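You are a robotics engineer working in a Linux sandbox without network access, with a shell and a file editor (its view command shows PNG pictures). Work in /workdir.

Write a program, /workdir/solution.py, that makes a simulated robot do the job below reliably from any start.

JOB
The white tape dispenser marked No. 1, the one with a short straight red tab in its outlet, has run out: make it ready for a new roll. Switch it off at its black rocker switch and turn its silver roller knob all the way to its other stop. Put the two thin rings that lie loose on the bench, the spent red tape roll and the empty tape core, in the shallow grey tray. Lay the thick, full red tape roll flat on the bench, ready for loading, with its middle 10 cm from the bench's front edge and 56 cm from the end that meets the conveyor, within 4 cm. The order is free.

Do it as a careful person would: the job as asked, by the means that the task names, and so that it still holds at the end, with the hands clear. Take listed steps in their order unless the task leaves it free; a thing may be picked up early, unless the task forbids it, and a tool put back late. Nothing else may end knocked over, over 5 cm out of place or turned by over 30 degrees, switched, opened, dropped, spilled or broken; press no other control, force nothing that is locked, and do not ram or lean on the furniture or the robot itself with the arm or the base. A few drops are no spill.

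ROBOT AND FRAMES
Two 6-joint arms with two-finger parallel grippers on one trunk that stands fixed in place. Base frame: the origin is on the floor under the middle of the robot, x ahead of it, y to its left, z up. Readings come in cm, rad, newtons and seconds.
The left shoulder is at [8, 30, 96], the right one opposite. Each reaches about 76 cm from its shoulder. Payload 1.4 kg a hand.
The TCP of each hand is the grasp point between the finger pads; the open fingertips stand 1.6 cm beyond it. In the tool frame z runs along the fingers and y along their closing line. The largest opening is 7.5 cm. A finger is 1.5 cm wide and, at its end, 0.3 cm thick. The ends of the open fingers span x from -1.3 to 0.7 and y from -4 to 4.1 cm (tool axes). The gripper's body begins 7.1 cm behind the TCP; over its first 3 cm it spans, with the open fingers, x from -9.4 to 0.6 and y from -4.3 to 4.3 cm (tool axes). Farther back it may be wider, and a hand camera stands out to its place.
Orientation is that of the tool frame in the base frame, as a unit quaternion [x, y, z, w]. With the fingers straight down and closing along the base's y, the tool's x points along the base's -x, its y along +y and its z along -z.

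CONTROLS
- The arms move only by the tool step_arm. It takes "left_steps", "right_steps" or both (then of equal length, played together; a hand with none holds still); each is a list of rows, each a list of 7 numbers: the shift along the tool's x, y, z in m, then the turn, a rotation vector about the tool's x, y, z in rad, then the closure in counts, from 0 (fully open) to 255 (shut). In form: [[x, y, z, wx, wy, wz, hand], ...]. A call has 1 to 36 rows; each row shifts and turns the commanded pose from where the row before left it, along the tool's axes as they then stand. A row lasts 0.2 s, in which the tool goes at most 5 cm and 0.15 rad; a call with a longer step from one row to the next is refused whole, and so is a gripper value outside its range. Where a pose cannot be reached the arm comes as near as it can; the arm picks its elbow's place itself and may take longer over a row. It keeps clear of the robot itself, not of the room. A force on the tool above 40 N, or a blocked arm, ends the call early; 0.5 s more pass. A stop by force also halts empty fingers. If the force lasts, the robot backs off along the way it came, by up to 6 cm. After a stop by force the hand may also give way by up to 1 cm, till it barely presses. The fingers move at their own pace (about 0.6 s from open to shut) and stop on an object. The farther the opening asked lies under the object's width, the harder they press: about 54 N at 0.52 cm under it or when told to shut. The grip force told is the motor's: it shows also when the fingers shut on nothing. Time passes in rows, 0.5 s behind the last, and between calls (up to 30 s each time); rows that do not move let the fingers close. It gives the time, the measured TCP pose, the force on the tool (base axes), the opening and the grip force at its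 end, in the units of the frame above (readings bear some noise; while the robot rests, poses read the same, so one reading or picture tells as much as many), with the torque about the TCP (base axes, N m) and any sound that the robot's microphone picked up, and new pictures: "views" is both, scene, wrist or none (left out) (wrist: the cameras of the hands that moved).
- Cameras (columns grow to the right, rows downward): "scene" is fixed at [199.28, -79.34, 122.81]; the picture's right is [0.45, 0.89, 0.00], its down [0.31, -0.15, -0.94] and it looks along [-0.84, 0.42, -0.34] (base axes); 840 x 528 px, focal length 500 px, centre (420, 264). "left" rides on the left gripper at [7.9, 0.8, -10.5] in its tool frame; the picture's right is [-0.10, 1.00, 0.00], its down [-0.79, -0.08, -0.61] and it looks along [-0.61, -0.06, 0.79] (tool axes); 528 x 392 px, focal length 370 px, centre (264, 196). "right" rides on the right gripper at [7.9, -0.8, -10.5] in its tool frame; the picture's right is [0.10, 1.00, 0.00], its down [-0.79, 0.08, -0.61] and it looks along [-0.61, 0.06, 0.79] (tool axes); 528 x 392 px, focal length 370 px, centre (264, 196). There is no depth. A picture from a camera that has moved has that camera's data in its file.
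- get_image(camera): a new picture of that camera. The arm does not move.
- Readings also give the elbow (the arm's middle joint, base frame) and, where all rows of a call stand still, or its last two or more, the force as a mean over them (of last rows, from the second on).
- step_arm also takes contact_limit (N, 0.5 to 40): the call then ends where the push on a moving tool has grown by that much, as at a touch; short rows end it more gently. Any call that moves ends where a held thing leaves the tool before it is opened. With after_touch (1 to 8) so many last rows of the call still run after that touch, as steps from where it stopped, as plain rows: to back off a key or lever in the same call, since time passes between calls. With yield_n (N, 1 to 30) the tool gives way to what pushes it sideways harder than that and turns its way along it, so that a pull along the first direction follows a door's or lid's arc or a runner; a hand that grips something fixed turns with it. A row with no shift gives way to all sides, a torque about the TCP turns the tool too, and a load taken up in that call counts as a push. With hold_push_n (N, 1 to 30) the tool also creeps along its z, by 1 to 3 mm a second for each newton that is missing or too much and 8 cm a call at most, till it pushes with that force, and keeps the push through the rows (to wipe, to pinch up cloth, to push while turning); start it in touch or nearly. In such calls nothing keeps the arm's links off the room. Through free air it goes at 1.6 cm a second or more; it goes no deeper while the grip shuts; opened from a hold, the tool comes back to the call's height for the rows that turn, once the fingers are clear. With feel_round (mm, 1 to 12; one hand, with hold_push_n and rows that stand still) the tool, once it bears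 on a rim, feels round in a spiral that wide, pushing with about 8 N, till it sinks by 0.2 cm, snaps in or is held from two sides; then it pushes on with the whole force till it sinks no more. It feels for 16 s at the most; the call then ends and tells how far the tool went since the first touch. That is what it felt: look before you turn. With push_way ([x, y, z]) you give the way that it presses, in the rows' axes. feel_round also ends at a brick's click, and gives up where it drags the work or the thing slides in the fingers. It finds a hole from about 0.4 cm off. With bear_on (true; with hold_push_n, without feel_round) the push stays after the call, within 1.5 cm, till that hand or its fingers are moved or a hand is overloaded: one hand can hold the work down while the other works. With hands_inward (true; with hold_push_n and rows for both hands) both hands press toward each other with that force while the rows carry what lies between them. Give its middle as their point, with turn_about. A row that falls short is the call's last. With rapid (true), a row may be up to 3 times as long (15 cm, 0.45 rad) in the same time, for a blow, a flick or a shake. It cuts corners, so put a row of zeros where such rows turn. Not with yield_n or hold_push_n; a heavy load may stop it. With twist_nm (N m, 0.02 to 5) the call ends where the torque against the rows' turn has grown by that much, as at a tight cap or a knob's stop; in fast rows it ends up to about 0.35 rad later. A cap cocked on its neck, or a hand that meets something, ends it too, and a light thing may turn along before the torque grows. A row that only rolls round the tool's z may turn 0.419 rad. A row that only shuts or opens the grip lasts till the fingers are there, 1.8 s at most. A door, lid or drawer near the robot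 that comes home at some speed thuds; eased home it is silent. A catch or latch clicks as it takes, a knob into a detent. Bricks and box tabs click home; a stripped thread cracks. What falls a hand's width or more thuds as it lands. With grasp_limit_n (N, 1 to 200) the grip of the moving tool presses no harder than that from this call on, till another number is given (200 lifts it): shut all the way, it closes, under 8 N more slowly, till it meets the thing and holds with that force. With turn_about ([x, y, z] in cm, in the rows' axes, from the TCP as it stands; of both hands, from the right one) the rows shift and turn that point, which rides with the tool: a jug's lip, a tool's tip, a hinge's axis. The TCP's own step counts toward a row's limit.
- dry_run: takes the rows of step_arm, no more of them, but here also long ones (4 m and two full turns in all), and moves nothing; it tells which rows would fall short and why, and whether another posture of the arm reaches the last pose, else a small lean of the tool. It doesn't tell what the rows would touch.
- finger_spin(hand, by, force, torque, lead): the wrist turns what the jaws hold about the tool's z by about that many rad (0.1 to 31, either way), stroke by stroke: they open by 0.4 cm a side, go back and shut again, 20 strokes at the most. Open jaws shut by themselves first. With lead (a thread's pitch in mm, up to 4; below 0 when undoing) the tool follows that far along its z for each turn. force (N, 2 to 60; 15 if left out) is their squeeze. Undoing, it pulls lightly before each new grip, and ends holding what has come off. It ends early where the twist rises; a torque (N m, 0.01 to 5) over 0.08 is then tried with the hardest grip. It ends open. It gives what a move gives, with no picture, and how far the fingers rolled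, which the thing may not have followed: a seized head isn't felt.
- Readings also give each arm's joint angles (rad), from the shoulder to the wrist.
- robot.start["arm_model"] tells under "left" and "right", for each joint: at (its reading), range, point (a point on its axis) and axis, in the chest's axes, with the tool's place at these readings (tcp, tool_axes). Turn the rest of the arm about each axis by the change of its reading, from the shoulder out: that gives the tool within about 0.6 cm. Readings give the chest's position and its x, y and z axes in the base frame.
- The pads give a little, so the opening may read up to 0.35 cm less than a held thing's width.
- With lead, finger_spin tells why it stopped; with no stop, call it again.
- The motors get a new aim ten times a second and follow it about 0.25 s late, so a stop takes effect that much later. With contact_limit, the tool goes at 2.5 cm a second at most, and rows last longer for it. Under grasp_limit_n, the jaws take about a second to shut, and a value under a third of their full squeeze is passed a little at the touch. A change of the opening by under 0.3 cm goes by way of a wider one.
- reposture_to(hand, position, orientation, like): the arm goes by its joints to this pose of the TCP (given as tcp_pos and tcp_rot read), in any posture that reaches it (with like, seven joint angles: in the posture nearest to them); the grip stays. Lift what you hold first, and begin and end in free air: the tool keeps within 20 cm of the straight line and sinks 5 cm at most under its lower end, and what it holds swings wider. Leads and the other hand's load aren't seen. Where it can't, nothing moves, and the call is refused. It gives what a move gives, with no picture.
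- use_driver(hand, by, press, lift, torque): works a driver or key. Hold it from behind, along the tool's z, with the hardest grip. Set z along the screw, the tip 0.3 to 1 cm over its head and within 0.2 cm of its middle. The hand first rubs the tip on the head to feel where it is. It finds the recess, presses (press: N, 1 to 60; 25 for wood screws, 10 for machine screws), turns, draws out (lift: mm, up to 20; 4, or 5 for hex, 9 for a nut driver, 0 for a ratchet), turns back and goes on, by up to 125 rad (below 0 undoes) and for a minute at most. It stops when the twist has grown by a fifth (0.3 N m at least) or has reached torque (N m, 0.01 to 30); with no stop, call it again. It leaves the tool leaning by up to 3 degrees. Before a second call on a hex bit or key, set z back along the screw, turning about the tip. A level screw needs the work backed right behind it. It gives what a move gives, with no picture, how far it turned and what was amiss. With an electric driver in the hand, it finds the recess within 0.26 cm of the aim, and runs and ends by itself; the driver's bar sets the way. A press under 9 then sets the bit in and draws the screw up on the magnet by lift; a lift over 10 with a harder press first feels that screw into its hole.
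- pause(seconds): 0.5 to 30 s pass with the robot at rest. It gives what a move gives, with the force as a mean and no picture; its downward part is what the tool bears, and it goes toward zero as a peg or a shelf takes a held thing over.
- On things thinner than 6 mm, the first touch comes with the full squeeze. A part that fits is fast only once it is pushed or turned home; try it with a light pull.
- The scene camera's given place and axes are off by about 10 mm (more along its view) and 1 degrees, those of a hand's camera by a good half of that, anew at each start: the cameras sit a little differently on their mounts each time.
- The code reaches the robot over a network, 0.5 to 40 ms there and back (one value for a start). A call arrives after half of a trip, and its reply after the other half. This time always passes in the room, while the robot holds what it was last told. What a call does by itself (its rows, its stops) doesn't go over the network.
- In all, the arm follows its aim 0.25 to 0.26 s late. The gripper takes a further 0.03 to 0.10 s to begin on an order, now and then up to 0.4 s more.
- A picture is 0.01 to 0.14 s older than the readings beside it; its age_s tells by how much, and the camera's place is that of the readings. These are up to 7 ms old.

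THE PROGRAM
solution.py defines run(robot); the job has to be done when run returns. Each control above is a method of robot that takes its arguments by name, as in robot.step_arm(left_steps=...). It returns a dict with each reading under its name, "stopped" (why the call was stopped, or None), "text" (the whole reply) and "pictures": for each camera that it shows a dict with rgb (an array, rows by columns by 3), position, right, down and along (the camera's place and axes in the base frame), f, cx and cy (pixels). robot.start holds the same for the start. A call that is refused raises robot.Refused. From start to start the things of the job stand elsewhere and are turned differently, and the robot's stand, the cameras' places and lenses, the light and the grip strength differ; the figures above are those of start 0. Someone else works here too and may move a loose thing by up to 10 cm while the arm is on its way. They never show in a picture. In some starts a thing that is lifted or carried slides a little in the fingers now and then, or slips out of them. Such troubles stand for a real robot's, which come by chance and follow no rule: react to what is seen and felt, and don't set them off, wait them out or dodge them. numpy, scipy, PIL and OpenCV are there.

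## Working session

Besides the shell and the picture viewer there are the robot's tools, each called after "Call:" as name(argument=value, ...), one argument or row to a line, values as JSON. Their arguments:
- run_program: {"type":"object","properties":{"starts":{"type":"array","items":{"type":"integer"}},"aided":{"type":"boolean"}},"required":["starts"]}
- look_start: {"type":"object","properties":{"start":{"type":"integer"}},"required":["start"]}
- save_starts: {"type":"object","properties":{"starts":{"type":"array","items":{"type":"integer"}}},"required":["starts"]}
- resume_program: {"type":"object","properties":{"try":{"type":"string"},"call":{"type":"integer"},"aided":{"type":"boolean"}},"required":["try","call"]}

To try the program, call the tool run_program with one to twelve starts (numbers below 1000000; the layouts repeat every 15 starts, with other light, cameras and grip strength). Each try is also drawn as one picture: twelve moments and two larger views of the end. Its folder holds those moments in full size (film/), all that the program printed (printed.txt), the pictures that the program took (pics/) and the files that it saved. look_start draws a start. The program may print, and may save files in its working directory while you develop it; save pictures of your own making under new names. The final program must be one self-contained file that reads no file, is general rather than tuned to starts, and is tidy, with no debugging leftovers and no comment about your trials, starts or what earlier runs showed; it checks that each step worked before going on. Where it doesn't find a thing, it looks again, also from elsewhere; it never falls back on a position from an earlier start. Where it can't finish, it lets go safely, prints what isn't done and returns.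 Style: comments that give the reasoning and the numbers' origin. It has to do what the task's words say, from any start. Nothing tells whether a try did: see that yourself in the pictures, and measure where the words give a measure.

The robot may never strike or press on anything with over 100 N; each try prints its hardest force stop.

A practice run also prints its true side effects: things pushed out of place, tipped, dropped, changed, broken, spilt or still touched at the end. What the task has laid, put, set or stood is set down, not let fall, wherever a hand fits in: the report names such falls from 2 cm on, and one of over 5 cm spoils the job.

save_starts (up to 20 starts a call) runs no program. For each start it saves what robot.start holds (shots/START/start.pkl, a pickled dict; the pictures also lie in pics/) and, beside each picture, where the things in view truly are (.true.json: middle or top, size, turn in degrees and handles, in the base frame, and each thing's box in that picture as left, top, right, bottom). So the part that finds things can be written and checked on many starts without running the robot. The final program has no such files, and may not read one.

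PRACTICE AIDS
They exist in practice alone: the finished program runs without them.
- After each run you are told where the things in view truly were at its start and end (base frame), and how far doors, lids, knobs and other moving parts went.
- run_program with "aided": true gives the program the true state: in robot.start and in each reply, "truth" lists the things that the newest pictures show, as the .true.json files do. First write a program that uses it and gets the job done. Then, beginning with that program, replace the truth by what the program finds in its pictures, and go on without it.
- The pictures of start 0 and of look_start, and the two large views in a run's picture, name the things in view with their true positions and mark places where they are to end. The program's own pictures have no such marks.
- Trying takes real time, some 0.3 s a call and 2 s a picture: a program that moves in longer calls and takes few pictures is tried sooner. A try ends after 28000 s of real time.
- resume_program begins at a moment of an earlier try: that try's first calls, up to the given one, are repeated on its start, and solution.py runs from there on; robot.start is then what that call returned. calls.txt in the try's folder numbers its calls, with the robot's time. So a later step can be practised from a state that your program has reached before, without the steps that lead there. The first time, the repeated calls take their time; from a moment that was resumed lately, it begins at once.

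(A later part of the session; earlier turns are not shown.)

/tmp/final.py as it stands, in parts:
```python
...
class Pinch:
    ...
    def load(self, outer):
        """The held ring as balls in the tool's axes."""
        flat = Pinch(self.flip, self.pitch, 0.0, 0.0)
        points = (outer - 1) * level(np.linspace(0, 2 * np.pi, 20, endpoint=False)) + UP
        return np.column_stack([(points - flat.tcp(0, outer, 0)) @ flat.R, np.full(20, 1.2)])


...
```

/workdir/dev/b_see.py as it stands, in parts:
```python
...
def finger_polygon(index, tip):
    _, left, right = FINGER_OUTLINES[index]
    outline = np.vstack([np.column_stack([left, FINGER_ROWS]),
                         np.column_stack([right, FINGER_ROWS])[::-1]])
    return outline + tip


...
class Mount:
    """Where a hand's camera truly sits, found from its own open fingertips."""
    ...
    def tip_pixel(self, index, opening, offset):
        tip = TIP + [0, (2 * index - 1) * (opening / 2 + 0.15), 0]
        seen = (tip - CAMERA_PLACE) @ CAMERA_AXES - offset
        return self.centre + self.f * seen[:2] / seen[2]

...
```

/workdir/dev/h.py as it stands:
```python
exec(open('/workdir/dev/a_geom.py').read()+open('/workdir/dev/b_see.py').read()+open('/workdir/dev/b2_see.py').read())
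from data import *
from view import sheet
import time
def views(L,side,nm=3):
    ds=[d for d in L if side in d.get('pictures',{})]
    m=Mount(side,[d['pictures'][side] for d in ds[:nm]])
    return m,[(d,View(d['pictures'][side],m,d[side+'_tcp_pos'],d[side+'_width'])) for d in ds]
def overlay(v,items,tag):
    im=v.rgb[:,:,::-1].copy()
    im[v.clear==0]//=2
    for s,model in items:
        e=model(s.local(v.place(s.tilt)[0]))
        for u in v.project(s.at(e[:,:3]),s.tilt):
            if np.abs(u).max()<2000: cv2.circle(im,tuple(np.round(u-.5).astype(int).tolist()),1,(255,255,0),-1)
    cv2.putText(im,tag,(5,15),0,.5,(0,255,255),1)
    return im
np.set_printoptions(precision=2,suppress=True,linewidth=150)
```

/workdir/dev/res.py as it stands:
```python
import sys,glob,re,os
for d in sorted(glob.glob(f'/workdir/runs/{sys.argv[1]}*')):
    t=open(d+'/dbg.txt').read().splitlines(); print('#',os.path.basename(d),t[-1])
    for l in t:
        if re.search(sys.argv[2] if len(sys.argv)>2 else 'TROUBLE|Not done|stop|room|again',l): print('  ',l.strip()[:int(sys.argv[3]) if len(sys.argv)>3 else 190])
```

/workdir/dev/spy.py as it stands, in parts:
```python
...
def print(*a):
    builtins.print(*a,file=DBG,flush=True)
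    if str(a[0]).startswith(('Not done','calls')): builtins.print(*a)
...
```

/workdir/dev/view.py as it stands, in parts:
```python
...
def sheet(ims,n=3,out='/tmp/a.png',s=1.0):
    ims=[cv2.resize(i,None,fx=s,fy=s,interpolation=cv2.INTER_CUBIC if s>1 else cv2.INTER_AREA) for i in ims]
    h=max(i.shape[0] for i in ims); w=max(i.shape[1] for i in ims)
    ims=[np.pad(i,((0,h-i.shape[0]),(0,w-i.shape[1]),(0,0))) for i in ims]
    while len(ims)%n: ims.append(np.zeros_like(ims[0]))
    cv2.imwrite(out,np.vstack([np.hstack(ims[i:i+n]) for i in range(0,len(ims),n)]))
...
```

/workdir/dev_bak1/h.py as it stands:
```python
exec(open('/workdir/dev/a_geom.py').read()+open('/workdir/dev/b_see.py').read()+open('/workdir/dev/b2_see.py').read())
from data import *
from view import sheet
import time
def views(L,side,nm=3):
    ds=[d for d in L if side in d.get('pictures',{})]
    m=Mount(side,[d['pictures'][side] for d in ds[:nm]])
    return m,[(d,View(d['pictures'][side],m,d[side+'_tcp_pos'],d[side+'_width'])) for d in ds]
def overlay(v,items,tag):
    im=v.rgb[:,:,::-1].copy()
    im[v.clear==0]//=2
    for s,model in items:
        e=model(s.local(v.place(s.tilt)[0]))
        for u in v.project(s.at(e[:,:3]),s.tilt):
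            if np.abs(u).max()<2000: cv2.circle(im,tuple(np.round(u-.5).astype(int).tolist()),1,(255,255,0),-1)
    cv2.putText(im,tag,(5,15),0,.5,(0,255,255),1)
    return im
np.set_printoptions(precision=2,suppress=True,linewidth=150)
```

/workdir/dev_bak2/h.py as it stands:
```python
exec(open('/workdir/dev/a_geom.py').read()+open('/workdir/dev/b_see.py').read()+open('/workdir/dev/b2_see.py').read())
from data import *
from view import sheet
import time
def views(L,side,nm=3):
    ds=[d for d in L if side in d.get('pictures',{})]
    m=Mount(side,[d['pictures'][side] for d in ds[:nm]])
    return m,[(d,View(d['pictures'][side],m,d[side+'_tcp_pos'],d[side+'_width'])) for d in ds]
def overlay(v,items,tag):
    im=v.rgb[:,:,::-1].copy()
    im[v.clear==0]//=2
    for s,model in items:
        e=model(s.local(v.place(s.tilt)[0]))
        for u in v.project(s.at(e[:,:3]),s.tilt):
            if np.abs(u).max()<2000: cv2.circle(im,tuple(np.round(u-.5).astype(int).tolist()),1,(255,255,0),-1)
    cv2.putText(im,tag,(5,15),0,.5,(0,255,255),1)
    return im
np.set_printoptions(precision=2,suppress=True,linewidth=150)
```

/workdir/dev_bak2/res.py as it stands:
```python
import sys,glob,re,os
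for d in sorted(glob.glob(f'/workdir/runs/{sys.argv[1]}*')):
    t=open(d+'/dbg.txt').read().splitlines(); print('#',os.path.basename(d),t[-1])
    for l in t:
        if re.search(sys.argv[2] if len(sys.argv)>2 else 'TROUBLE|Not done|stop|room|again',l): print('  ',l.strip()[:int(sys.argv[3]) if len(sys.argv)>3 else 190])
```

Call:
run_program(
  starts=[53,57,60,61,62,63,64,65],
)

```text
start 53: the program ran to its end; ended at 297 s after 180 calls; force stops 0; side effects: none; picture: runs/019_start53/film.png
truly, at the start (base frame, cm): first dispenser roller knob middle [55.8, -15.3, 94.6], turned to 70.0 degrees (shut -70.0, open 70.0); spent tape roll middle [58.7, 1.7, 79.0], turned -77.0 degrees; waste tray middle [72.9, 18.6, 80.5], turned 92.0 degrees; empty tape core middle [70.0, 1.0, 79.0], turned -90.0 degrees; tape roll middle [63.0, 37.0, 79.0], turned -90.0 degrees; bench dispenser corner top [108.0, -2.0, 78.0], turned -90.0 degrees; short tape strip middle [52.5, -29.9, 78.8], its own corners [[60.5, -27.9, 74.6], [60.7, -29.9, 74.6], [56.0, -30.5, 86.0], [55.8, -28.5, 86.0]], 56% lying open; second dispenser roller knob middle [57.6, -29.3, 94.6], turned to 70.0 degrees (shut -70.0, open 70.0); tape scrap middle [55.5, -39.9, 78.0], its own corners [[53.3, -38.5, 78.1], [52.9, -40.2, 78.1], [57.7, -41.3, 78.0], [58.1, -39.5, 78.0]], 100% lying open; tape scrap middle [55.1, -44.6, 78.0], its own corners [[53.4, -44.1, 78.0], [53.9, -46.0, 78.0], [56.9, -45.1, 78.0], [56.3, -43.2, 78.0]], 100% lying open; tape scrap middle [55.2, -47.1, 77.8], its own corners [[53.8, -46.7, 77.0], [53.8, -48.7, 77.3], [57.4, -47.4, 78.0], [56.7, -45.5, 78.0]], 100% lying open; second tape dispenser middle [65.1, -29.9, 85.7], turned -82.0 degrees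; first tape dispenser middle [63.3, -15.9, 85.7], turned -82.0 degrees; second dispenser mode switch middle [71.6, -33.3, 93.9], turned to -7.0 degrees (shut -7.0, open 7.0); first dispenser mode switch middle [69.8, -19.3, 93.9], turned to -7.0 degrees (shut -7.0, open 7.0); second dispenser reel hub middle [73.3, -27.8, 91.0], turned to 0.1 degrees (shut 0.0, open 360.0)
truly, at the end (base frame, cm): first dispenser power switch middle [56.2, -21.1, 93.9], turned to -7.0 degrees (shut -7.0, open 7.0); first dispenser roller knob middle [55.8, -15.3, 94.6], turned to -69.8 degrees (shut -70.0, open 70.0); spent tape roll middle [65.0, 13.9, 79.4], turned -107.0 degrees; waste tray middle [73.0, 18.5, 80.5], turned 92.0 degrees; empty tape core middle [72.0, 21.2, 79.4], turned -79.0 degrees; tape roll middle [63.3, 1.0, 79.0], turned -98.0 degrees; bench dispenser corner top [108.0, -2.0, 78.0], turned -90.0 degrees; second dispenser roller knob middle [57.6, -29.3, 94.6], turned to 70.0 degrees (shut -70.0, open 70.0); second dispenser power switch middle [58.0, -35.1, 93.9], turned to 7.0 degrees (shut -7.0, open 7.0); tape tab middle [51.1, -15.9, 85.9], its own corners [[48.0, -15.3, 85.6], [48.3, -17.3, 85.6], [54.2, -16.5, 86.0], [53.9, -14.5, 86.0]], 100% lying open; first dispenser feed key middle [58.7, -20.7, 93.6], slid to -0.0 (shut 0.0, open 0.2); second dispenser feed key middle [60.5, -34.7, 93.6], slid to -0.0 (shut 0.0, open 0.2); short tape strip middle [52.5, -29.9, 78.8], its own corners [[60.5, -27.9, 74.6], [60.7, -29.9, 74.6], [56.0, -30.5, 86.0], [55.8, -28.5, 86.0]], 56% lying open; first dispenser tab length key middle [60.6, -20.5, 93.6], slid to -0.0 (shut 0.0, open 0.2); second dispenser tab length key middle [62.4, -34.5, 93.6], slid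 to -0.0 (shut 0.0, open 0.2); first dispenser short length key middle [62.5, -20.2, 93.6], slid to -0.0 (shut 0.0, open 0.2)
truly, parts that move: first dispenser roller knob turns from -70 (shut) to 70 (open) degrees: 70 at the start, -70 to 70 on the way, -69.8 at the end; second dispenser roller knob turns from -70 (shut) to 70 (open) degrees: 70 at the start, 70 to 70 on the way, 70 at the end; second dispenser mode switch turns from -7 (shut) to 7 (open) degrees: -7 at the start, -7 to -7 on the way, -7 at the end; first dispenser mode switch turns from -7 (shut) to 7 (open) degrees: -7 at the start, -7 to -7 on the way, -7 at the end; second dispenser reel hub turns from 0 (shut) to 360 (open) degrees: 0.1 at the start, 0.1 to 0.1 on the way, 0.1 at the end; first dispenser power switch turns from -7 (shut) to 7 (open) degrees: 7 at the start, -7 to 7 on the way, -7 at the end; second dispenser power switch turns from -7 (shut) to 7 (open) degrees: 7 at the start, 7 to 7 on the way, 7 at the end; first dispenser feed key slides from 0 (shut) to 2 (open) mm: -0 at the start, -0 to -0 on the way, -0 at the end
calls 181 time 296.5 real 389 cpu 61

start 57: the program ran to its end; ended at 297 s after 182 calls; force stops 0; side effects: none; picture: runs/019_start57/film.png
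truly, at the start (base frame, cm): first dispenser roller knob middle [50.8, -20.3, 94.6], turned to 70.0 degrees (shut -70.0, open 70.0); spent tape roll middle [54.5, -4.0, 79.0], turned -90.0 degrees; waste tray middle [65.0, 14.0, 80.5], turned -90.0 degrees; empty tape core middle [64.8, -1.8, 79.0], turned 4.0 degrees; tape roll middle [58.8, 34.2, 79.0], turned 94.0 degrees; bench dispenser corner top [103.0, -7.0, 78.0], turned -90.0 degrees; short tape strip middle [47.5, -34.9, 78.8], its own corners [[55.5, -32.9, 74.6], [55.7, -34.9, 74.6], [51.0, -35.5, 86.0], [50.8, -33.5, 86.0]], 56% lying open; second dispenser roller knob middle [52.6, -34.3, 94.6], turned to 70.0 degrees (shut -70.0, open 70.0); tape scrap middle [50.5, -44.9, 78.0], its own corners [[48.3, -43.5, 78.1], [47.9, -45.2, 78.1], [52.7, -46.3, 78.0], [53.1, -44.5, 78.0]], 100% lying open; first tape dispenser middle [58.3, -20.9, 85.7], turned -82.0 degrees; second tape dispenser middle [60.1, -34.9, 85.7], turned -82.0 degrees; first dispenser mode switch middle [64.8, -24.3, 93.9], turned to -7.0 degrees (shut -7.0, open 7.0); cable clip box middle [76.5, 35.4, 86.4], turned -89.0 degrees; second dispenser mode switch middle [66.6, -38.3, 93.9], turned to -7.0 degrees (shut -7.0, open 7.0); cable clip box middle [76.5, 35.6, 83.2], turned -91.0 degrees; first dispenser reel hub middle [66.5, -18.8, 91.0], turned to 0.0 degrees (shut 0.0, open 360.0)
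truly, at the end (base frame, cm): first dispenser power switch middle [51.2, -26.1, 93.9], turned to -7.0 degrees (shut -7.0, open 7.0); first dispenser roller knob middle [50.8, -20.3, 94.6], turned to -70.0 degrees (shut -70.0, open 70.0); spent tape roll middle [60.8, 13.8, 79.4], turned -42.0 degrees; waste tray middle [65.0, 14.1, 80.5], turned -90.0 degrees; empty tape core middle [71.8, 17.0, 79.4], turned -8.0 degrees; tape roll middle [59.6, -2.9, 79.0], turned 64.0 degrees; bench dispenser corner top [103.0, -7.0, 78.0], turned -90.0 degrees; second dispenser roller knob middle [52.6, -34.3, 94.6], turned to 70.0 degrees (shut -70.0, open 70.0); tape tab middle [46.1, -20.9, 85.9], its own corners [[43.0, -20.3, 85.6], [43.3, -22.3, 85.6], [49.2, -21.5, 86.0], [48.9, -19.5, 86.0]], 100% lying open; first dispenser feed key middle [53.7, -25.7, 93.6], slid to -0.0 (shut 0.0, open 0.2); second dispenser power switch middle [53.0, -40.1, 93.9], turned to 7.0 degrees (shut -7.0, open 7.0); first dispenser tab length key middle [55.6, -25.5, 93.6], slid to -0.0 (shut 0.0, open 0.2); second dispenser feed key middle [55.5, -39.7, 93.6], slid to -0.0 (shut 0.0, open 0.2); first dispenser short length key middle [57.5, -25.2, 93.6], slid to -0.0 (shut 0.0, open 0.2); short tape strip middle [47.5, -34.9, 78.8], its own corners [[55.5, -32.9, 74.6], [55.7, -34.9, 74.6], [51.0, -35.5, 86.0], [50.8, -33.5, 86.0]], 56% lying open; second dispenser tab length key middle [57.4, -39.5, 93.6], slid to -0.0 (shut 0.0, open 0.2)
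truly, parts that move: first dispenser roller knob turns from -70 (shut) to 70 (open) degrees: 70 at the start, -70 to 70 on the way, -70 at the end; second dispenser roller knob turns from -70 (shut) to 70 (open) degrees: 70 at the start, 70 to 70 on the way, 70 at the end; first dispenser mode switch turns from -7 (shut) to 7 (open) degrees: -7 at the start, -7 to -7 on the way, -7 at the end; second dispenser mode switch turns from -7 (shut) to 7 (open) degrees: -7 at the start, -7 to -7 on the way, -7 at the end; first dispenser reel hub turns from 0 (shut) to 360 (open) degrees: 0 at the start, 0 to 0 on the way, 0 at the end; first dispenser power switch turns from -7 (shut) to 7 (open) degrees: 7 at the start, -7 to 7 on the way, -7 at the end; first dispenser feed key slides from 0 (shut) to 2 (open) mm: -0 at the start, -0 to -0 on the way, -0 at the end; second dispenser power switch turns from -7 (shut) to 7 (open) degrees: 7 at the start, 7 to 7 on the way, 7 at the end
calls 183 time 296.7 real 394 cpu 68

start 60: the program ran to its end; ended at 324 s after 194 calls; force stops 0; side effects: none; picture: runs/019_start60/film.png
truly, at the start (base frame, cm): first dispenser roller knob middle [50.8, -25.3, 94.6], turned to 70.0 degrees (shut -70.0, open 70.0); spent tape roll middle [54.4, -8.3, 79.0], turned -82.0 degrees; waste tray middle [65.0, 9.0, 80.5], turned -90.0 degrees; empty tape core middle [65.0, -9.0, 79.0], turned -90.0 degrees; tape roll middle [57.3, 29.6, 79.0], turned 97.0 degrees; bench dispenser corner top [103.0, -12.0, 78.0], turned -90.0 degrees; tape tab middle [46.1, -25.9, 85.9], its own corners [[43.0, -25.3, 85.6], [43.3, -27.3, 85.6], [49.2, -26.5, 86.0], [48.9, -24.5, 86.0]], 100% lying open; second dispenser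 roller knob middle [52.6, -39.3, 94.6], turned to 70.0 degrees (shut -70.0, open 70.0); first tape dispenser middle [58.3, -25.9, 85.7], turned -82.0 degrees; second tape dispenser middle [60.1, -39.9, 85.7], turned -82.0 degrees; first dispenser mode switch middle [64.8, -29.3, 93.9], turned to -7.0 degrees (shut -7.0, open 7.0); first dispenser reel hub middle [66.5, -23.8, 91.0], turned to 0.0 degrees (shut 0.0, open 360.0); cable clip box middle [76.5, 30.4, 86.4], turned -89.0 degrees; cable clip box middle [76.5, 30.6, 83.2], turned -91.0 degrees; cloudy plastic tub middle [76.5, 30.5, 83.5], turned -90.0 degrees; cable clip box middle [76.5, 30.4, 80.0], turned -89.0 degrees
truly, at the end (base frame, cm): first dispenser power switch middle [51.2, -31.1, 93.9], turned to -7.0 degrees (shut -7.0, open 7.0); first dispenser roller knob middle [50.8, -25.3, 94.6], turned to -69.9 degrees (shut -70.0, open 70.0); spent tape roll middle [63.1, 13.3, 79.4], turned -67.0 degrees; waste tray middle [65.0, 9.0, 80.5], turned -90.0 degrees; empty tape core middle [70.9, 9.4, 79.4], turned -38.0 degrees; tape roll middle [59.1, -9.3, 79.0], turned 23.0 degrees; bench dispenser corner top [103.0, -12.0, 78.0], turned -90.0 degrees; tape tab middle [46.1, -25.9, 85.9], its own corners [[43.0, -25.3, 85.6], [43.3, -27.3, 85.6], [49.2, -26.5, 86.0], [48.9, -24.5, 86.0]], 100% lying open; first dispenser feed key middle [53.7, -30.7, 93.6], slid to -0.0 (shut 0.0, open 0.2); second dispenser roller knob middle [52.6, -39.3, 94.6], turned to 70.0 degrees (shut -70.0, open 70.0); first dispenser tab length key middle [55.6, -30.5, 93.6], slid to -0.0 (shut 0.0, open 0.2); first dispenser short length key middle [57.5, -30.2, 93.6], slid to -0.0 (shut 0.0, open 0.2); short tape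 strip middle [47.5, -39.9, 78.8], its own corners [[55.5, -37.9, 74.6], [55.7, -39.9, 74.6], [51.0, -40.5, 86.0], [50.8, -38.5, 86.0]], 56% lying open; first dispenser long length key middle [59.4, -30.0, 93.6], slid to -0.0 (shut 0.0, open 0.2); first tape dispenser middle [58.3, -25.9, 85.7], turned -82.0 degrees; first dispenser mode switch middle [64.8, -29.2, 93.9], turned to -7.0 degrees (shut -7.0, open 7.0)
truly, parts that move: first dispenser roller knob turns from -70 (shut) to 70 (open) degrees: 70 at the start, -70 to 70 on the way, -69.9 at the end; second dispenser roller knob turns from -70 (shut) to 70 (open) degrees: 70 at the start, 70 to 70 on the way, 70 at the end; first dispenser mode switch turns from -7 (shut) to 7 (open) degrees: -7 at the start, -7 to -7 on the way, -7 at the end; first dispenser reel hub turns from 0 (shut) to 360 (open) degrees: 0 at the start, 0 to 0 on the way, 0 at the end; first dispenser power switch turns from -7 (shut) to 7 (open) degrees: 7 at the start, -7 to 7 on the way, -7 at the end; first dispenser feed key slides from 0 (shut) to 2 (open) mm: -0 at the start, -0 to -0 on the way, -0 at the end; first dispenser tab length key slides from 0 (shut) to 2 (open) mm: -0 at the start, -0 to -0 on the way, -0 at the end; first dispenser short length key slides from 0 (shut) to 2 (open) mm: -0 at the start, -0 to -0 on the way, -0 at the end
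calls 195 time 324.5 real 410 cpu 70

start 61: the program ran to its end; ended at 299 s after 184 calls; force stops 0; side effects: none; picture: runs/019_start61/film.png
truly, at the start (base frame, cm): first dispenser power switch middle [51.2, -26.1, 93.9], turned to 7.0 degrees (shut -7.0, open 7.0); first dispenser roller knob middle [50.8, -20.3, 94.6], turned to 70.0 degrees (shut -70.0, open 70.0); spent tape roll middle [53.4, -5.4, 79.0], turned 0.0 degrees; waste tray middle [65.0, 14.0, 80.5], turned -90.0 degrees; empty tape core middle [65.0, -4.0, 79.0], turned -90.0 degrees; tape roll middle [53.5, 40.4, 79.0], turned -88.0 degrees; bench dispenser corner top [103.0, -7.0, 78.0], turned -90.0 degrees; tape tab middle [46.1, -20.9, 85.9], its own corners [[43.0, -20.3, 85.6], [43.3, -22.3, 85.6], [49.2, -21.5, 86.0], [48.9, -19.5, 86.0]], 100% lying open; short tape strip middle [47.5, -34.9, 78.8], its own corners [[55.5, -32.9, 74.6], [55.7, -34.9, 74.6], [51.0, -35.5, 86.0], [50.8, -33.5, 86.0]], 56% lying open; second dispenser roller knob middle [52.6, -34.3, 94.6], turned to 70.0 degrees (shut -70.0, open 70.0); first dispenser feed key middle [53.7, -25.7, 93.6], slid to -0.0 (shut 0.0, open 0.2); second dispenser power switch middle [53.0, -40.1, 93.9], turned to 7.0 degrees (shut -7.0, open 7.0); second dispenser feed key middle [55.5, -39.7, 93.6], slid to -0.0 (shut 0.0, open 0.2); tape scrap middle [50.1, -49.6, 78.0], its own corners [[48.4, -49.1, 78.0], [48.9, -51.0, 78.0], [51.9, -50.1, 78.0], [51.3, -48.2, 78.0]], 100% lying open; first tape dispenser middle [58.3, -20.9, 85.7], turned -82.0 degrees; second tape dispenser middle [60.1, -34.9, 85.7], turned -82.0 degrees
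truly, at the end (base frame, cm): first dispenser power switch middle [51.2, -26.1, 93.9], turned to -7.0 degrees (shut -7.0, open 7.0); first dispenser roller knob middle [50.8, -20.3, 94.6], turned to -69.9 degrees (shut -70.0, open 70.0); spent tape roll middle [63.3, 18.4, 79.4], turned -5.0 degrees; waste tray middle [64.7, 13.8, 80.5], turned -90.0 degrees; empty tape core middle [68.5, 10.2, 79.4], turned -62.0 degrees; tape roll middle [57.8, -4.5, 79.0], turned -139.0 degrees; bench dispenser corner top [103.0, -7.0, 78.0], turned -90.0 degrees; second dispenser roller knob middle [52.6, -34.3, 94.6], turned to 70.0 degrees (shut -70.0, open 70.0); tape tab middle [46.1, -20.9, 85.9], its own corners [[43.0, -20.3, 85.6], [43.3, -22.3, 85.6], [49.2, -21.5, 86.0], [48.9, -19.5, 86.0]], 100% lying open; first dispenser feed key middle [53.7, -25.7, 93.6], slid to -0.0 (shut 0.0, open 0.2); second dispenser power switch middle [53.0, -40.1, 93.9], turned to 7.0 degrees (shut -7.0, open 7.0); first dispenser tab length key middle [55.6, -25.5, 93.6], slid to -0.0 (shut 0.0, open 0.2); second dispenser feed key middle [55.5, -39.7, 93.6], slid to -0.0 (shut 0.0, open 0.2); first dispenser short length key middle [57.5, -25.2, 93.6], slid to -0.0 (shut 0.0, open 0.2); short tape strip middle [47.5, -34.9, 78.8], its own corners [[55.5, -32.9, 74.6], [55.7, -34.9, 74.6], [51.0, -35.5, 86.0], [50.8, -33.5, 86.0]], 56% lying open; second dispenser tab length key middle [57.4, -39.5, 93.6], slid to -0.0 (shut 0.0, open 0.2)
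truly, parts that move: first dispenser power switch turns from -7 (shut) to 7 (open) degrees: 7 at the start, -7 to 7 on the way, -7 at the end; first dispenser roller knob turns from -70 (shut) to 70 (open) degrees: 70 at the start, -70 to 70 on the way, -69.9 at the end; second dispenser roller knob turns from -70 (shut) to 70 (open) degrees: 70 at the start, 70 to 70 on the way, 70 at the end; first dispenser feed key slides from 0 (shut) to 2 (open) mm: -0 at the start, -0 to -0 on the way, -0 at the end; second dispenser power switch turns from -7 (shut) to 7 (open) degrees: 7 at the start, 7 to 7 on the way, 7 at the end; second dispenser feed key slides from 0 (shut) to 2 (open) mm: -0 at the start, -0 to -0 on the way, -0 at the end; first dispenser tab length key slides from 0 (shut) to 2 (open) mm: -0 at the start, -0 to -0 on the way, -0 at the end; first dispenser short length key slides from 0 (shut) to 2 (open) mm: -0 at the start, -0 to -0 on the way, -0 at the end
calls 185 time 299.1 real 407 cpu 66

start 62: the program ran to its end; ended at 380 s after 227 calls; force stops 0; side effects: none; picture: runs/019_start62/film.png
truly, at the start (base frame, cm): first dispenser roller knob middle [50.8, -20.3, 94.6], turned to 70.0 degrees (shut -70.0, open 70.0); spent tape roll middle [54.5, -4.0, 79.0], turned -90.0 degrees; waste tray middle [65.0, 14.0, 80.5], turned -90.0 degrees; empty tape core middle [65.0, -4.0, 79.0], turned -90.0 degrees; tape roll middle [54.3, 39.9, 79.0], turned 97.0 degrees; bench dispenser corner top [103.0, -7.0, 78.0], turned -90.0 degrees; tape tab middle [46.1, -20.9, 85.9], its own corners [[43.0, -20.3, 85.6], [43.3, -22.3, 85.6], [49.2, -21.5, 86.0], [48.9, -19.5, 86.0]], 100% lying open; short tape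 strip middle [47.5, -34.9, 78.8], its own corners [[55.5, -32.9, 74.6], [55.7, -34.9, 74.6], [51.0, -35.5, 86.0], [50.8, -33.5, 86.0]], 56% lying open; second dispenser roller knob middle [52.6, -34.3, 94.6], turned to 70.0 degrees (shut -70.0, open 70.0); tape scrap middle [50.5, -44.9, 78.0], its own corners [[48.3, -43.5, 78.1], [47.9, -45.2, 78.1], [52.7, -46.3, 78.0], [53.1, -44.5, 78.0]], 100% lying open; first tape dispenser middle [58.3, -20.9, 85.7], turned -82.0 degrees; second tape dispenser middle [60.1, -34.9, 85.7], turned -82.0 degrees; cable clip box middle [76.5, 35.4, 86.4], turned -89.0 degrees; second dispenser mode switch middle [66.6, -38.3, 93.9], turned to -7.0 degrees (shut -7.0, open 7.0); cloudy plastic tub middle [76.5, 35.5, 83.5], turned -90.0 degrees; first dispenser reel hub middle [66.5, -18.8, 91.0], turned to 0.0 degrees (shut 0.0, open 360.0)
truly, at the end (base frame, cm): first dispenser power switch middle [51.2, -26.1, 93.9], turned to -7.0 degrees (shut -7.0, open 7.0); first dispenser roller knob middle [50.8, -20.3, 94.6], turned to -70.0 degrees (shut -70.0, open 70.0); spent tape roll middle [60.8, 13.5, 79.4], turned -51.0 degrees; waste tray middle [64.9, 14.0, 80.5], turned -90.0 degrees; empty tape core middle [72.0, 16.7, 79.4], turned -79.0 degrees; tape roll middle [59.8, -3.0, 79.0], turned 119.0 degrees; bench dispenser corner top [103.0, -7.0, 78.0], turned -90.0 degrees; tape tab middle [46.1, -20.9, 85.9], its own corners [[43.0, -20.3, 85.6], [43.3, -22.3, 85.6], [49.2, -21.5, 86.0], [48.9, -19.5, 86.0]], 100% lying open; second dispenser roller knob middle [52.6, -34.3, 94.6], turned to 70.0 degrees (shut -70.0, open 70.0); first dispenser feed key middle [53.7, -25.7, 93.6], slid to -0.0 (shut 0.0, open 0.2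); second dispenser power switch middle [53.0, -40.1, 93.9], turned to 7.0 degrees (shut -7.0, open 7.0); first dispenser tab length key middle [55.6, -25.5, 93.6], slid to -0.0 (shut 0.0, open 0.2); second dispenser feed key middle [55.5, -39.7, 93.6], slid to -0.0 (shut 0.0, open 0.2); first dispenser short length key middle [57.5, -25.2, 93.6], slid to -0.0 (shut 0.0, open 0.2); short tape strip middle [47.5, -34.9, 78.8], its own corners [[55.5, -32.9, 74.6], [55.7, -34.9, 74.6], [51.0, -35.5, 86.0], [50.8, -33.5, 86.0]], 56% lying open; second dispenser tab length key middle [57.4, -39.5, 93.6], slid to -0.0 (shut 0.0, open 0.2)
truly, parts that move: first dispenser roller knob turns from -70 (shut) to 70 (open) degrees: 70 at the start, -70 to 70 on the way, -70 at the end; second dispenser roller knob turns from -70 (shut) to 70 (open) degrees: 70 at the start, 70 to 70 on the way, 70 at the end; second dispenser mode switch turns from -7 (shut) to 7 (open) degrees: -7 at the start, -7 to -7 on the way, -7 at the end; first dispenser reel hub turns from 0 (shut) to 360 (open) degrees: 0 at the start, 0 to 0 on the way, 0 at the end; first dispenser power switch turns from -7 (shut) to 7 (open) degrees: 7 at the start, -7 to 7 on the way, -7 at the end; first dispenser feed key slides from 0 (shut) to 2 (open) mm: -0 at the start, -0 to -0 on the way, -0 at the end; second dispenser power switch turns from -7 (shut) to 7 (open) degrees: 7 at the start, 7 to 7 on the way, 7 at the end; first dispenser tab length key slides from 0 (shut) to 2 (open) mm: -0 at the start, -0 to -0 on the way, -0 at the end
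calls 228 time 379.5 real 475 cpu 81

start 63: the program ran to its end; ended at 371 s after 241 calls; force stops 0; side effects: disp a feed was pressed out of turn; picture: runs/019_start63/film.png
truly, at the start (base frame, cm): first dispenser power switch middle [46.2, -31.1, 93.9], turned to 7.0 degrees (shut -7.0, open 7.0); first dispenser roller knob middle [45.8, -25.3, 94.6], turned to 70.0 degrees (shut -70.0, open 70.0); spent tape roll middle [48.7, -9.7, 79.0], turned 32.0 degrees; waste tray middle [60.0, 9.0, 80.5], turned -90.0 degrees; empty tape core middle [60.0, -9.0, 79.0], turned -90.0 degrees; tape roll middle [54.2, 29.5, 79.0], turned -89.0 degrees; tape tab middle [41.1, -25.9, 85.9], its own corners [[38.0, -25.3, 85.6], [38.3, -27.3, 85.6], [44.2, -26.5, 86.0], [43.9, -24.5, 86.0]], 100% lying open; short tape strip middle [42.5, -39.9, 78.8], its own corners [[50.5, -37.9, 74.6], [50.7, -39.9, 74.6], [46.0, -40.5, 86.0], [45.8, -38.5, 86.0]], 56% lying open; second dispenser roller knob middle [47.6, -39.3, 94.6], turned to 70.0 degrees (shut -70.0, open 70.0); first tape dispenser middle [53.3, -25.9, 85.7], turned -82.0 degrees; second dispenser power switch middle [48.0, -45.1, 93.9], turned to 7.0 degrees (shut -7.0, open 7.0); tape scrap middle [45.5, -49.9, 78.0], its own corners [[43.3, -48.5, 78.1], [42.9, -50.2, 78.1], [47.7, -51.3, 78.0], [48.1, -49.5, 78.0]], 100% lying open; second tape dispenser middle [55.1, -39.9, 85.7], turned -82.0 degrees; first dispenser mode switch middle [59.8, -29.3, 93.9], turned to -7.0 degrees (shut -7.0, open 7.0); first dispenser reel hub middle [61.5, -23.8, 91.0], turned to 0.0 degrees (shut 0.0, open 360.0); cable clip box middle [71.5, 30.4, 86.4], turned -89.0 degrees
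truly, at the end (base frame, cm): first dispenser power switch middle [46.1, -30.9, 93.9], turned to 7.0 degrees (shut -7.0, open 7.0); first dispenser roller knob middle [45.8, -25.1, 94.6], turned to -69.6 degrees (shut -70.0, open 70.0); spent tape roll middle [55.9, 9.1, 79.4], turned 69.0 degrees; waste tray middle [60.5, 8.9, 80.5], turned -90.0 degrees; empty tape core middle [66.6, 13.0, 79.4], turned -72.0 degrees; tape roll middle [54.0, -7.9, 79.0], turned -150.0 degrees; tape tab middle [41.1, -25.6, 85.9], its own corners [[38.0, -25.0, 85.6], [38.3, -27.0, 85.6], [44.2, -26.3, 86.0], [44.0, -24.3, 86.0]], 100% lying open; first dispenser feed key middle [48.6, -30.6, 93.6], slid to -0.0 (shut 0.0, open 0.2); second dispenser roller knob middle [47.6, -39.3, 94.6], turned to 70.0 degrees (shut -70.0, open 70.0); first dispenser tab length key middle [50.5, -30.3, 93.6], slid to -0.0 (shut 0.0, open 0.2); first dispenser short length key middle [52.4, -30.1, 93.6], slid to -0.0 (shut 0.0, open 0.2); second dispenser power switch middle [48.0, -45.1, 93.9], turned to 7.0 degrees (shut -7.0, open 7.0); first dispenser long length key middle [54.3, -29.9, 93.6], slid to -0.0 (shut 0.0, open 0.2); short tape strip middle [42.5, -39.9, 78.8], its own corners [[50.5, -37.9, 74.6], [50.7, -39.9, 74.6], [46.0, -40.5, 86.0], [45.8, -38.5, 86.0]], 56% lying open; first tape dispenser middle [53.2, -25.8, 85.7], turned -83.0 degrees; first dispenser mode switch middle [59.8, -29.3, 93.9], turned to -7.0 degrees (shut -7.0, open 7.0)
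truly, parts that move: first dispenser power switch turns from -7 (shut) to 7 (open) degrees: 7 at the start, 2.9 to 7 on the way, 7 at the end; first dispenser roller knob turns from -70 (shut) to 70 (open) degrees: 70 at the start, -69.6 to 70 on the way, -69.6 at the end; second dispenser roller knob turns from -70 (shut) to 70 (open) degrees: 70 at the start, 70 to 70 on the way, 70 at the end; second dispenser power switch turns from -7 (shut) to 7 (open) degrees: 7 at the start, 7 to 7 on the way, 7 at the end; first dispenser mode switch turns from -7 (shut) to 7 (open) degrees: -7 at the start, -7 to -7 on the way, -7 at the end; first dispenser reel hub turns from 0 (shut) to 360 (open) degrees: 0 at the start, 0 to 0 on the way, 0 at the end; first dispenser feed key slides from 0 (shut) to 2 (open) mm: -0 at the start, -0 to 1.3 on the way, -0 at the end; first dispenser tab length key slides from 0 (shut) to 2 (open) mm: -0 at the start, -0 to -0 on the way, -0 at the end
Not done: switching the dispenser off (the fingertips do not settle over the rocker).
calls 242 time 370.8 real 467 cpu 79

start 64: the program ran to its end; ended at 303 s after 184 calls; force stops 0; side effects: none; picture: runs/019_start64/film.png
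truly, at the start (base frame, cm): first dispenser power switch middle [51.2, -31.1, 93.9], turned to 7.0 degrees (shut -7.0, open 7.0); first dispenser roller knob middle [50.8, -25.3, 94.6], turned to 70.0 degrees (shut -70.0, open 70.0); spent tape roll middle [54.5, -9.0, 79.0], turned -90.0 degrees; waste tray middle [65.0, 9.0, 80.5], turned -90.0 degrees; empty tape core middle [65.0, -9.0, 79.0], turned -90.0 degrees; tape roll middle [59.6, 27.6, 79.0], turned 177.0 degrees; tape tab middle [46.1, -25.9, 85.9], its own corners [[43.0, -25.3, 85.6], [43.3, -27.3, 85.6], [49.2, -26.5, 86.0], [48.9, -24.5, 86.0]], 100% lying open; short tape strip middle [47.5, -39.9, 78.8], its own corners [[55.5, -37.9, 74.6], [55.7, -39.9, 74.6], [51.0, -40.5, 86.0], [50.8, -38.5, 86.0]], 56% lying open; second dispenser roller knob middle [52.6, -39.3, 94.6], turned to 70.0 degrees (shut -70.0, open 70.0); second dispenser power switch middle [53.0, -45.1, 93.9], turned to 7.0 degrees (shut -7.0, open 7.0); first tape dispenser middle [58.3, -25.9, 85.7], turned -82.0 degrees; tape scrap middle [50.5, -49.9, 78.0], its own corners [[48.3, -48.5, 78.1], [47.9, -50.2, 78.1], [52.7, -51.3, 78.0], [53.1, -49.5, 78.0]], 100% lying open; second tape dispenser middle [60.1, -39.9, 85.7], turned -82.0 degrees; first dispenser reel hub middle [66.5, -23.8, 91.0], turned to 0.0 degrees (shut 0.0, open 360.0); cable clip box middle [76.5, 30.4, 86.4], turned -89.0 degrees; cable clip box middle [76.5, 30.6, 83.2], turned -91.0 degrees
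truly, at the end (base frame, cm): first dispenser power switch middle [51.2, -31.1, 93.9], turned to -7.0 degrees (shut -7.0, open 7.0); first dispenser roller knob middle [50.8, -25.3, 94.6], turned to -70.0 degrees (shut -70.0, open 70.0); spent tape roll middle [63.6, 13.7, 79.4], turned -81.0 degrees; waste tray middle [65.1, 8.9, 80.5], turned -90.0 degrees; empty tape core middle [66.4, 5.8, 79.4], turned -88.0 degrees; tape roll middle [59.3, -9.0, 79.0], turned 167.0 degrees; tape tab middle [46.1, -25.9, 85.9], its own corners [[43.0, -25.3, 85.6], [43.3, -27.3, 85.6], [49.2, -26.5, 86.0], [48.9, -24.5, 86.0]], 100% lying open; first dispenser feed key middle [53.7, -30.7, 93.6], slid to -0.0 (shut 0.0, open 0.2); second dispenser roller knob middle [52.6, -39.3, 94.6], turned to 70.0 degrees (shut -70.0, open 70.0); first dispenser tab length key middle [55.6, -30.5, 93.6], slid to -0.0 (shut 0.0, open 0.2); second dispenser power switch middle [53.0, -45.1, 93.9], turned to 7.0 degrees (shut -7.0, open 7.0); first dispenser short length key middle [57.5, -30.2, 93.6], slid to -0.0 (shut 0.0, open 0.2); short tape strip middle [47.5, -39.9, 78.8], its own corners [[55.5, -37.9, 74.6], [55.7, -39.9, 74.6], [51.0, -40.5, 86.0], [50.8, -38.5, 86.0]], 56% lying open; first dispenser long length key middle [59.4, -30.0, 93.6], slid to -0.0 (shut 0.0, open 0.2); first tape dispenser middle [58.3, -25.9, 85.7], turned -82.0 degrees; first dispenser mode switch middle [64.8, -29.3, 93.9], turned to -7.0 degrees (shut -7.0, open 7.0)
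truly, parts that move: first dispenser power switch turns from -7 (shut) to 7 (open) degrees: 7 at the start, -7 to 7 on the way, -7 at the end; first dispenser roller knob turns from -70 (shut) to 70 (open) degrees: 70 at the start, -70 to 70 on the way, -70 at the end; second dispenser roller knob turns from -70 (shut) to 70 (open) degrees: 70 at the start, 70 to 70 on the way, 70 at the end; second dispenser power switch turns from -7 (shut) to 7 (open) degrees: 7 at the start, 7 to 7 on the way, 7 at the end; first dispenser reel hub turns from 0 (shut) to 360 (open) degrees: 0 at the start, 0 to 0 on the way, 0 at the end; first dispenser feed key slides from 0 (shut) to 2 (open) mm: -0 at the start, -0 to -0 on the way, -0 at the end; first dispenser tab length key slides from 0 (shut) to 2 (open) mm: -0 at the start, -0 to -0 on the way, -0 at the end; first dispenser short length key slides from 0 (shut) to 2 (open) mm: -0 at the start, -0 to -0 on the way, -0 at the end
calls 185 time 303.0 real 403 cpu 64

start 65: the program ran to its end; ended at 347 s after 204 calls; force stops 0; side effects: none; picture: runs/019_start65/film.png
truly, at the start (base frame, cm): first dispenser roller knob middle [50.8, -20.3, 94.6], turned to 70.0 degrees (shut -70.0, open 70.0); spent tape roll middle [53.0, -3.4, 79.0], turned 73.0 degrees; waste tray middle [65.0, 14.0, 80.5], turned -90.0 degrees; empty tape core middle [65.0, -4.0, 79.0], turned -90.0 degrees; tape roll middle [55.6, 33.9, 79.0], turned 88.0 degrees; bench dispenser corner top [103.0, -7.0, 78.0], turned -90.0 degrees; short tape strip middle [47.5, -34.9, 78.8], its own corners [[55.5, -32.9, 74.6], [55.7, -34.9, 74.6], [51.0, -35.5, 86.0], [50.8, -33.5, 86.0]], 56% lying open; second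 dispenser roller knob middle [52.6, -34.3, 94.6], turned to 70.0 degrees (shut -70.0, open 70.0); tape scrap middle [50.5, -44.9, 78.0], its own corners [[48.3, -43.5, 78.1], [47.9, -45.2, 78.1], [52.7, -46.3, 78.0], [53.1, -44.5, 78.0]], 100% lying open; first tape dispenser middle [58.3, -20.9, 85.7], turned -82.0 degrees; second tape dispenser middle [60.1, -34.9, 85.7], turned -82.0 degrees; tape scrap middle [49.1, -55.6, 78.0], its own corners [[47.2, -54.7, 78.3], [47.1, -56.3, 78.2], [51.1, -56.4, 78.0], [51.2, -54.8, 78.0]], 100% lying open; first dispenser mode switch middle [64.8, -24.3, 93.9], turned to -7.0 degrees (shut -7.0, open 7.0); cable clip box middle [76.5, 35.4, 86.4], turned -89.0 degrees; second dispenser mode switch middle [66.6, -38.3, 93.9], turned to -7.0 degrees (shut -7.0, open 7.0); tape scrap middle [57.5, -54.2, 78.0], its own corners [[55.7, -53.9, 78.2], [56.3, -55.6, 78.2], [59.4, -54.4, 78.0], [58.7, -52.7, 78.0]], 100% lying open
truly, at the end (base frame, cm): first dispenser power switch middle [51.2, -26.1, 93.9], turned to -7.0 degrees (shut -7.0, open 7.0); first dispenser roller knob middle [50.8, -20.3, 94.6], turned to -69.9 degrees (shut -70.0, open 70.0); spent tape roll middle [63.6, 18.3, 79.4], turned 77.0 degrees; waste tray middle [65.1, 13.9, 80.5], turned -90.0 degrees; empty tape core middle [69.0, 10.9, 79.4], turned -58.0 degrees; tape roll middle [58.9, -3.6, 79.0], turned 78.0 degrees; bench dispenser corner top [103.0, -7.0, 78.0], turned -90.0 degrees; second dispenser roller knob middle [52.6, -34.3, 94.6], turned to 70.0 degrees (shut -70.0, open 70.0); tape tab middle [46.1, -20.9, 85.9], its own corners [[43.0, -20.3, 85.6], [43.3, -22.3, 85.6], [49.2, -21.5, 86.0], [48.9, -19.5, 86.0]], 100% lying open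; first dispenser feed key middle [53.7, -25.7, 93.6], slid to -0.0 (shut 0.0, open 0.2); second dispenser power switch middle [53.0, -40.1, 93.9], turned to 7.0 degrees (shut -7.0, open 7.0); first dispenser tab length key middle [55.6, -25.5, 93.6], slid to -0.0 (shut 0.0, open 0.2); second dispenser feed key middle [55.5, -39.7, 93.6], slid to -0.0 (shut 0.0, open 0.2); first dispenser short length key middle [57.5, -25.2, 93.6], slid to -0.0 (shut 0.0, open 0.2); short tape strip middle [47.5, -34.9, 78.8], its own corners [[55.5, -32.9, 74.6], [55.7, -34.9, 74.6], [51.0, -35.5, 86.0], [50.8, -33.5, 86.0]], 56% lying open; second dispenser tab length key middle [57.4, -39.5, 93.6], slid to -0.0 (shut 0.0, open 0.2)
truly, parts that move: first dispenser roller knob turns from -70 (shut) to 70 (open) degrees: 70 at the start, -70 to 70 on the way, -69.9 at the end; second dispenser roller knob turns from -70 (shut) to 70 (open) degrees: 70 at the start, 70 to 70 on the way, 70 at the end; first dispenser mode switch turns from -7 (shut) to 7 (open) degrees: -7 at the start, -7 to -7 on the way, -7 at the end; second dispenser mode switch turns from -7 (shut) to 7 (open) degrees: -7 at the start, -7 to -7 on the way, -7 at the end; first dispenser power switch turns from -7 (shut) to 7 (open) degrees: 7 at the start, -7 to 7 on the way, -7 at the end; first dispenser feed key slides from 0 (shut) to 2 (open) mm: -0 at the start, -0 to -0 on the way, -0 at the end; second dispenser power switch turns from -7 (shut) to 7 (open) degrees: 7 at the start, 7 to 7 on the way, 7 at the end; first dispenser tab length key slides from 0 (shut) to 2 (open) mm: -0 at the start, -0 to -0 on the way, -0 at the end
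calls 205 time 347.0 real 450 cpu 87
```

```bash
cd /workdir/dev; sed -n '1,/turn_knob/p' ../runs/019_start63/dbg.txt | cut -c1-150; python res.py 019 'TROUBLE|Not done|stop|room|again|pressed' 150
```

```text
== switch_off
   mount right [-0.01 -0.94  2.18] 0.91511005
   tab [ 47.1  -29.49  91.23   0.16  -0.01   0.  ] 0.9662162162162162 0.0
   front 0.43 [ 42.02 -26.46  78.  ] [1.   0.03 0.  ]
   disp [ 47.09 -30.3   91.27   0.16  -0.     0.  ] 0.93 0.95 tip [-1.76  1.01  7.84] 
   disp [ 47.07 -30.55  91.2    0.16  -0.     0.  ] 0.88 0.8 tip [-0.68  0.33  4.92] 
   rocker 1.2125 9.074167967370807
   disp [ 47.04 -30.57  91.23   0.16   0.     0.  ] 0.89 0.71 tip [0.46 0.05 2.97] 
   disp [ 47.08 -30.57  91.23   0.16  -0.    -0.  ] 0.87 0.68 tip [ 0.77 -0.03  2.1 ] 
   pressed [ 0.9  -0.09  1.74] [-1.5  0.1 11.8]
   disp [ 47.   -30.56  91.24   0.16  -0.     0.  ] 0.9 0.76 tip [-0.39  0.01  4.08] 
   rocker 1.2000000000000002 8.16234041577968
   disp [ 47.07 -30.54  91.21   0.16   0.     0.  ] 0.9 0.78 tip [ 0.28 -0.11  4.02] 
   disp [ 47.07 -30.46  91.24   0.16   0.    -0.  ] 0.84 0.68 tip [ 0.65 -0.16  2.2 ] 
   pressed [ 0.92 -0.19  1.68] [-4.8 -2.  12. ]
   disp [ 47.02 -30.44  91.24   0.16  -0.     0.  ] 0.91 0.74 tip [-0.43 -0.    3.95] 
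   rocker 1.2125000000000004 8.59608224544486
TROUBLE the rocker does not go over #30 
== switch_off
   disp [ 46.99 -30.45  91.26   0.16   0.    -0.  ] 0.95 0.95 tip [-1.36  0.13  7.19] 
   disp [ 47.07 -30.41  91.22   0.16  -0.     0.  ] 0.93 0.82 tip [-0.76 -0.08  5.05] 
   rocker 1.1875 7.848762581807238
   disp [ 47.09 -30.37  91.22   0.16   0.     0.  ] 0.9 0.75 tip [ 0.17 -0.09  3.42] 
   disp [ 47.08 -30.43  91.24   0.16   0.    -0.  ] 0.89 0.71 tip [0.98 0.09 2.35] 
   disp [ 47.04 -30.49  91.24   0.16   0.    -0.  ] 0.88 0.67 tip [0.87 0.08 1.86] 
   disp [ 47.05 -30.55  91.23   0.16   0.    -0.  ] 0.89 0.66 tip [0.86 0.08 1.84] 
   disp [ 47.07 -30.58  91.24   0.16  -0.    -0.  ] 0.87 0.66 tip [0.83 0.07 1.81] 
   disp [ 47.05 -30.65  91.19   0.16  -0.     0.  ] 0.86 0.66 tip [0.87 0.06 1.86] 
TROUBLE the fingertips do not settle over the rocker #50 
== switch_off
   disp [ 46.97 -30.53  91.26   0.16  -0.     0.  ] 0.96 0.97 tip [-1.11 -0.19  7.41] 
   disp [ 47.03 -30.49  91.23   0.16  -0.     0.  ] 0.91 0.78 tip [-0.95 -0.08  4.61] 
   rocker 1.2000000000000002 8.166975480510377
   disp [ 47.04 -30.39  91.23   0.16   0.    -0.  ] 0.9 0.78 tip [ 0.28 -0.2   3.58] 
   disp [ 47.05 -30.44  91.22   0.16   0.    -0.  ] 0.89 0.72 tip [0.88 0.12 2.38] 
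   disp [ 47.04 -30.51  91.23   0.16   0.    -0.  ] 0.89 0.66 tip [0.85 0.1  1.84] 
   disp [ 47.04 -30.58  91.24   0.16  -0.    -0.  ] 0.88 0.66 tip [0.87 0.12 1.8 ] 
   disp [ 47.06 -30.63  91.22   0.16   0.     0.  ] 0.88 0.66 tip [0.82 0.09 1.84] 
   disp [ 47.06 -30.64  91.2    0.16   0.    -0.  ] 0.88 0.66 tip [0.81 0.09 1.84] 
TROUBLE the fingertips do not settle over the rocker #70 
== turn_knob
# 019_start53 calls 181 time 296.5 real 389 cpu 61
   pressed [0.76 0.08 0.69] [7.8 1.5 6.9]
# 019_start57 calls 183 time 296.7 real 394 cpu 68
   pressed [ 0.77 -0.03  0.71] [2.3 0.1 8.5]
# 019_start60 calls 195 time 324.5 real 410 cpu 70
   pressed [ 0.65 -0.05  0.64] [ 4.4 -1.   7.5]
   TROUBLE a ring is not where it was #149
# 019_start61 calls 185 time 299.1 real 407 cpu 66
   pressed [ 0.64 -0.03  0.65] [ 1.1 -0.9  7.4]
# 019_start62 calls 228 time 379.5 real 475 cpu 81
   pressed [ 0.58 -0.1   0.68] [3.7 1.6 9.4]
   stop: stopped in row 1 (left hand): the held thing left the tool; the commanded pose is now the measured one [55.16 34.77 86.11] [ 1.5 -0.8  1.1]
   TROUBLE the left arm was stopped on its way #159
   stop: stopped in row 1 (left hand): the held thing left the tool; the commanded pose is now the measured one [49.82 36.19 86.16] [-4.6 -1.2 -1.2]
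   TROUBLE the left arm was stopped on its way #183
# 019_start63 calls 242 time 370.8 real 467 cpu 79
   pressed [ 0.9  -0.09  1.74] [-1.5  0.1 11.8]
   pressed [ 0.92 -0.19  1.68] [-4.8 -2.  12. ]
   TROUBLE the rocker does not go over #30
   TROUBLE the fingertips do not settle over the rocker #50
   TROUBLE the fingertips do not settle over the rocker #70
   TROUBLE a ring is not where it was #198
   Not done: switching the dispenser off (the fingertips do not settle over the rocker).
# 019_start64 calls 185 time 303.0 real 403 cpu 64
   pressed [ 0.77 -0.05  0.69] [ 3.9 -1.   9.5]
# 019_start65 calls 205 time 347.0 real 450 cpu 87
   pressed [0.65 0.05 0.58] [2.1 0.1 7.1]
   TROUBLE the ring is not in the fingers #94
```

```bash
cd /workdir/dev; grep -h "mount" ../runs/01[89]*/dbg.txt | awk '{print}' | cut -c1-60 | paste - - ; cat > t32.py <<'E'
from hh import *
L=load('019_start63'); 
ds=[d for d in L if 'right' in d['pictures'] and d['call']!='start']
m=Mount('right',[d['pictures']['right'] for d in ds[:3]]); print(m.offset,m.tips,m.f,m.centre,[d['right_width'] for d in ds[:8]],[d['tag'] for d in ds[:12]])
ims=[]
for d in [ds[0],ds[1],ds[2],ds[5],ds[6],ds[7]]:
    im=d['pictures']['right']['rgb'][:,:,::-1].copy()
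    for i in (0,1):
        t=m.tip_pixel(i,d['right_width'],m.offset)
        cv2.polylines(im,[np.round(finger_polygon(i,t)).astype(np.int32)],False,(0,255,255),1)
    ims.append(im)
sheet(ims,3)
E
python t32.py
```

```text
   mount right [-0.03  0.33  1.56] 0.9162448	   mount left [ 0.35  0.78 -0.21] 0.9748589
   mount right [-0.43  0.29  0.01] 0.86021966	   mount left [-0.77 -0.01  1.3 ] 0.8026438
   mount right [-0.31  0.19  0.15] 0.9182693	   mount left [ 0.46 -0.01  0.86] 0.95405
   mount right [ 0.41 -0.27  0.5 ] 0.8758162	   mount left [-0.4   0.57  0.24] 0.9675439
   mount right [-0.07  0.47  0.53] 0.83388853	   mount left [ 0.09  0.49 -0.7 ] 0.8590804
   mount right [ 0.4  -0.26  0.49] 0.8794234	   mount left [-0.4   0.57  0.24] 0.9637569
   mount right [-0.06  0.45  0.55] 0.853484	   mount left [ 0.09  0.5  -0.7 ] 0.8791541
   mount right [0.02 0.34 1.  ] 0.8850403	   mount left [-0.14 -0.24  0.15] 0.94848764
   mount right [ 0.05 -0.23  0.35] 0.9145502	   mount left [-0.72  0.03 -0.21] 0.97994787
   mount right [ 0.15 -0.07  0.88] 0.92401475	   mount left [0.38 0.26 1.28] 0.8529114
   mount right [-0.01 -0.94  2.18] 0.91511005	   mount left [-0.07  0.08 -0.35] 0.9651763
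   mount right [-0.07 -0.04 -0.4 ] 0.7904309	   mount left [-0.36  0.14 -0.1 ] 0.96116525
   mount right [0.33 0.43 0.09] 0.8753321	   mount left [-0.29 -0.08  0.63] 0.94547683
[-0.54  0.36  0.88] (array([170.05, 136.94]), array([386.96, 156.81])) 369.9 [264. 196.] [7.5, 7.5, 7.5, 7.5, 7.5, 0.0, 0.0, 0.0] ['3swit', '5swit', '7swit', '9swit', '11swit', '14swit', '16swit', '18swit', '22swit', '24swit', '26swit', '30swit']
```

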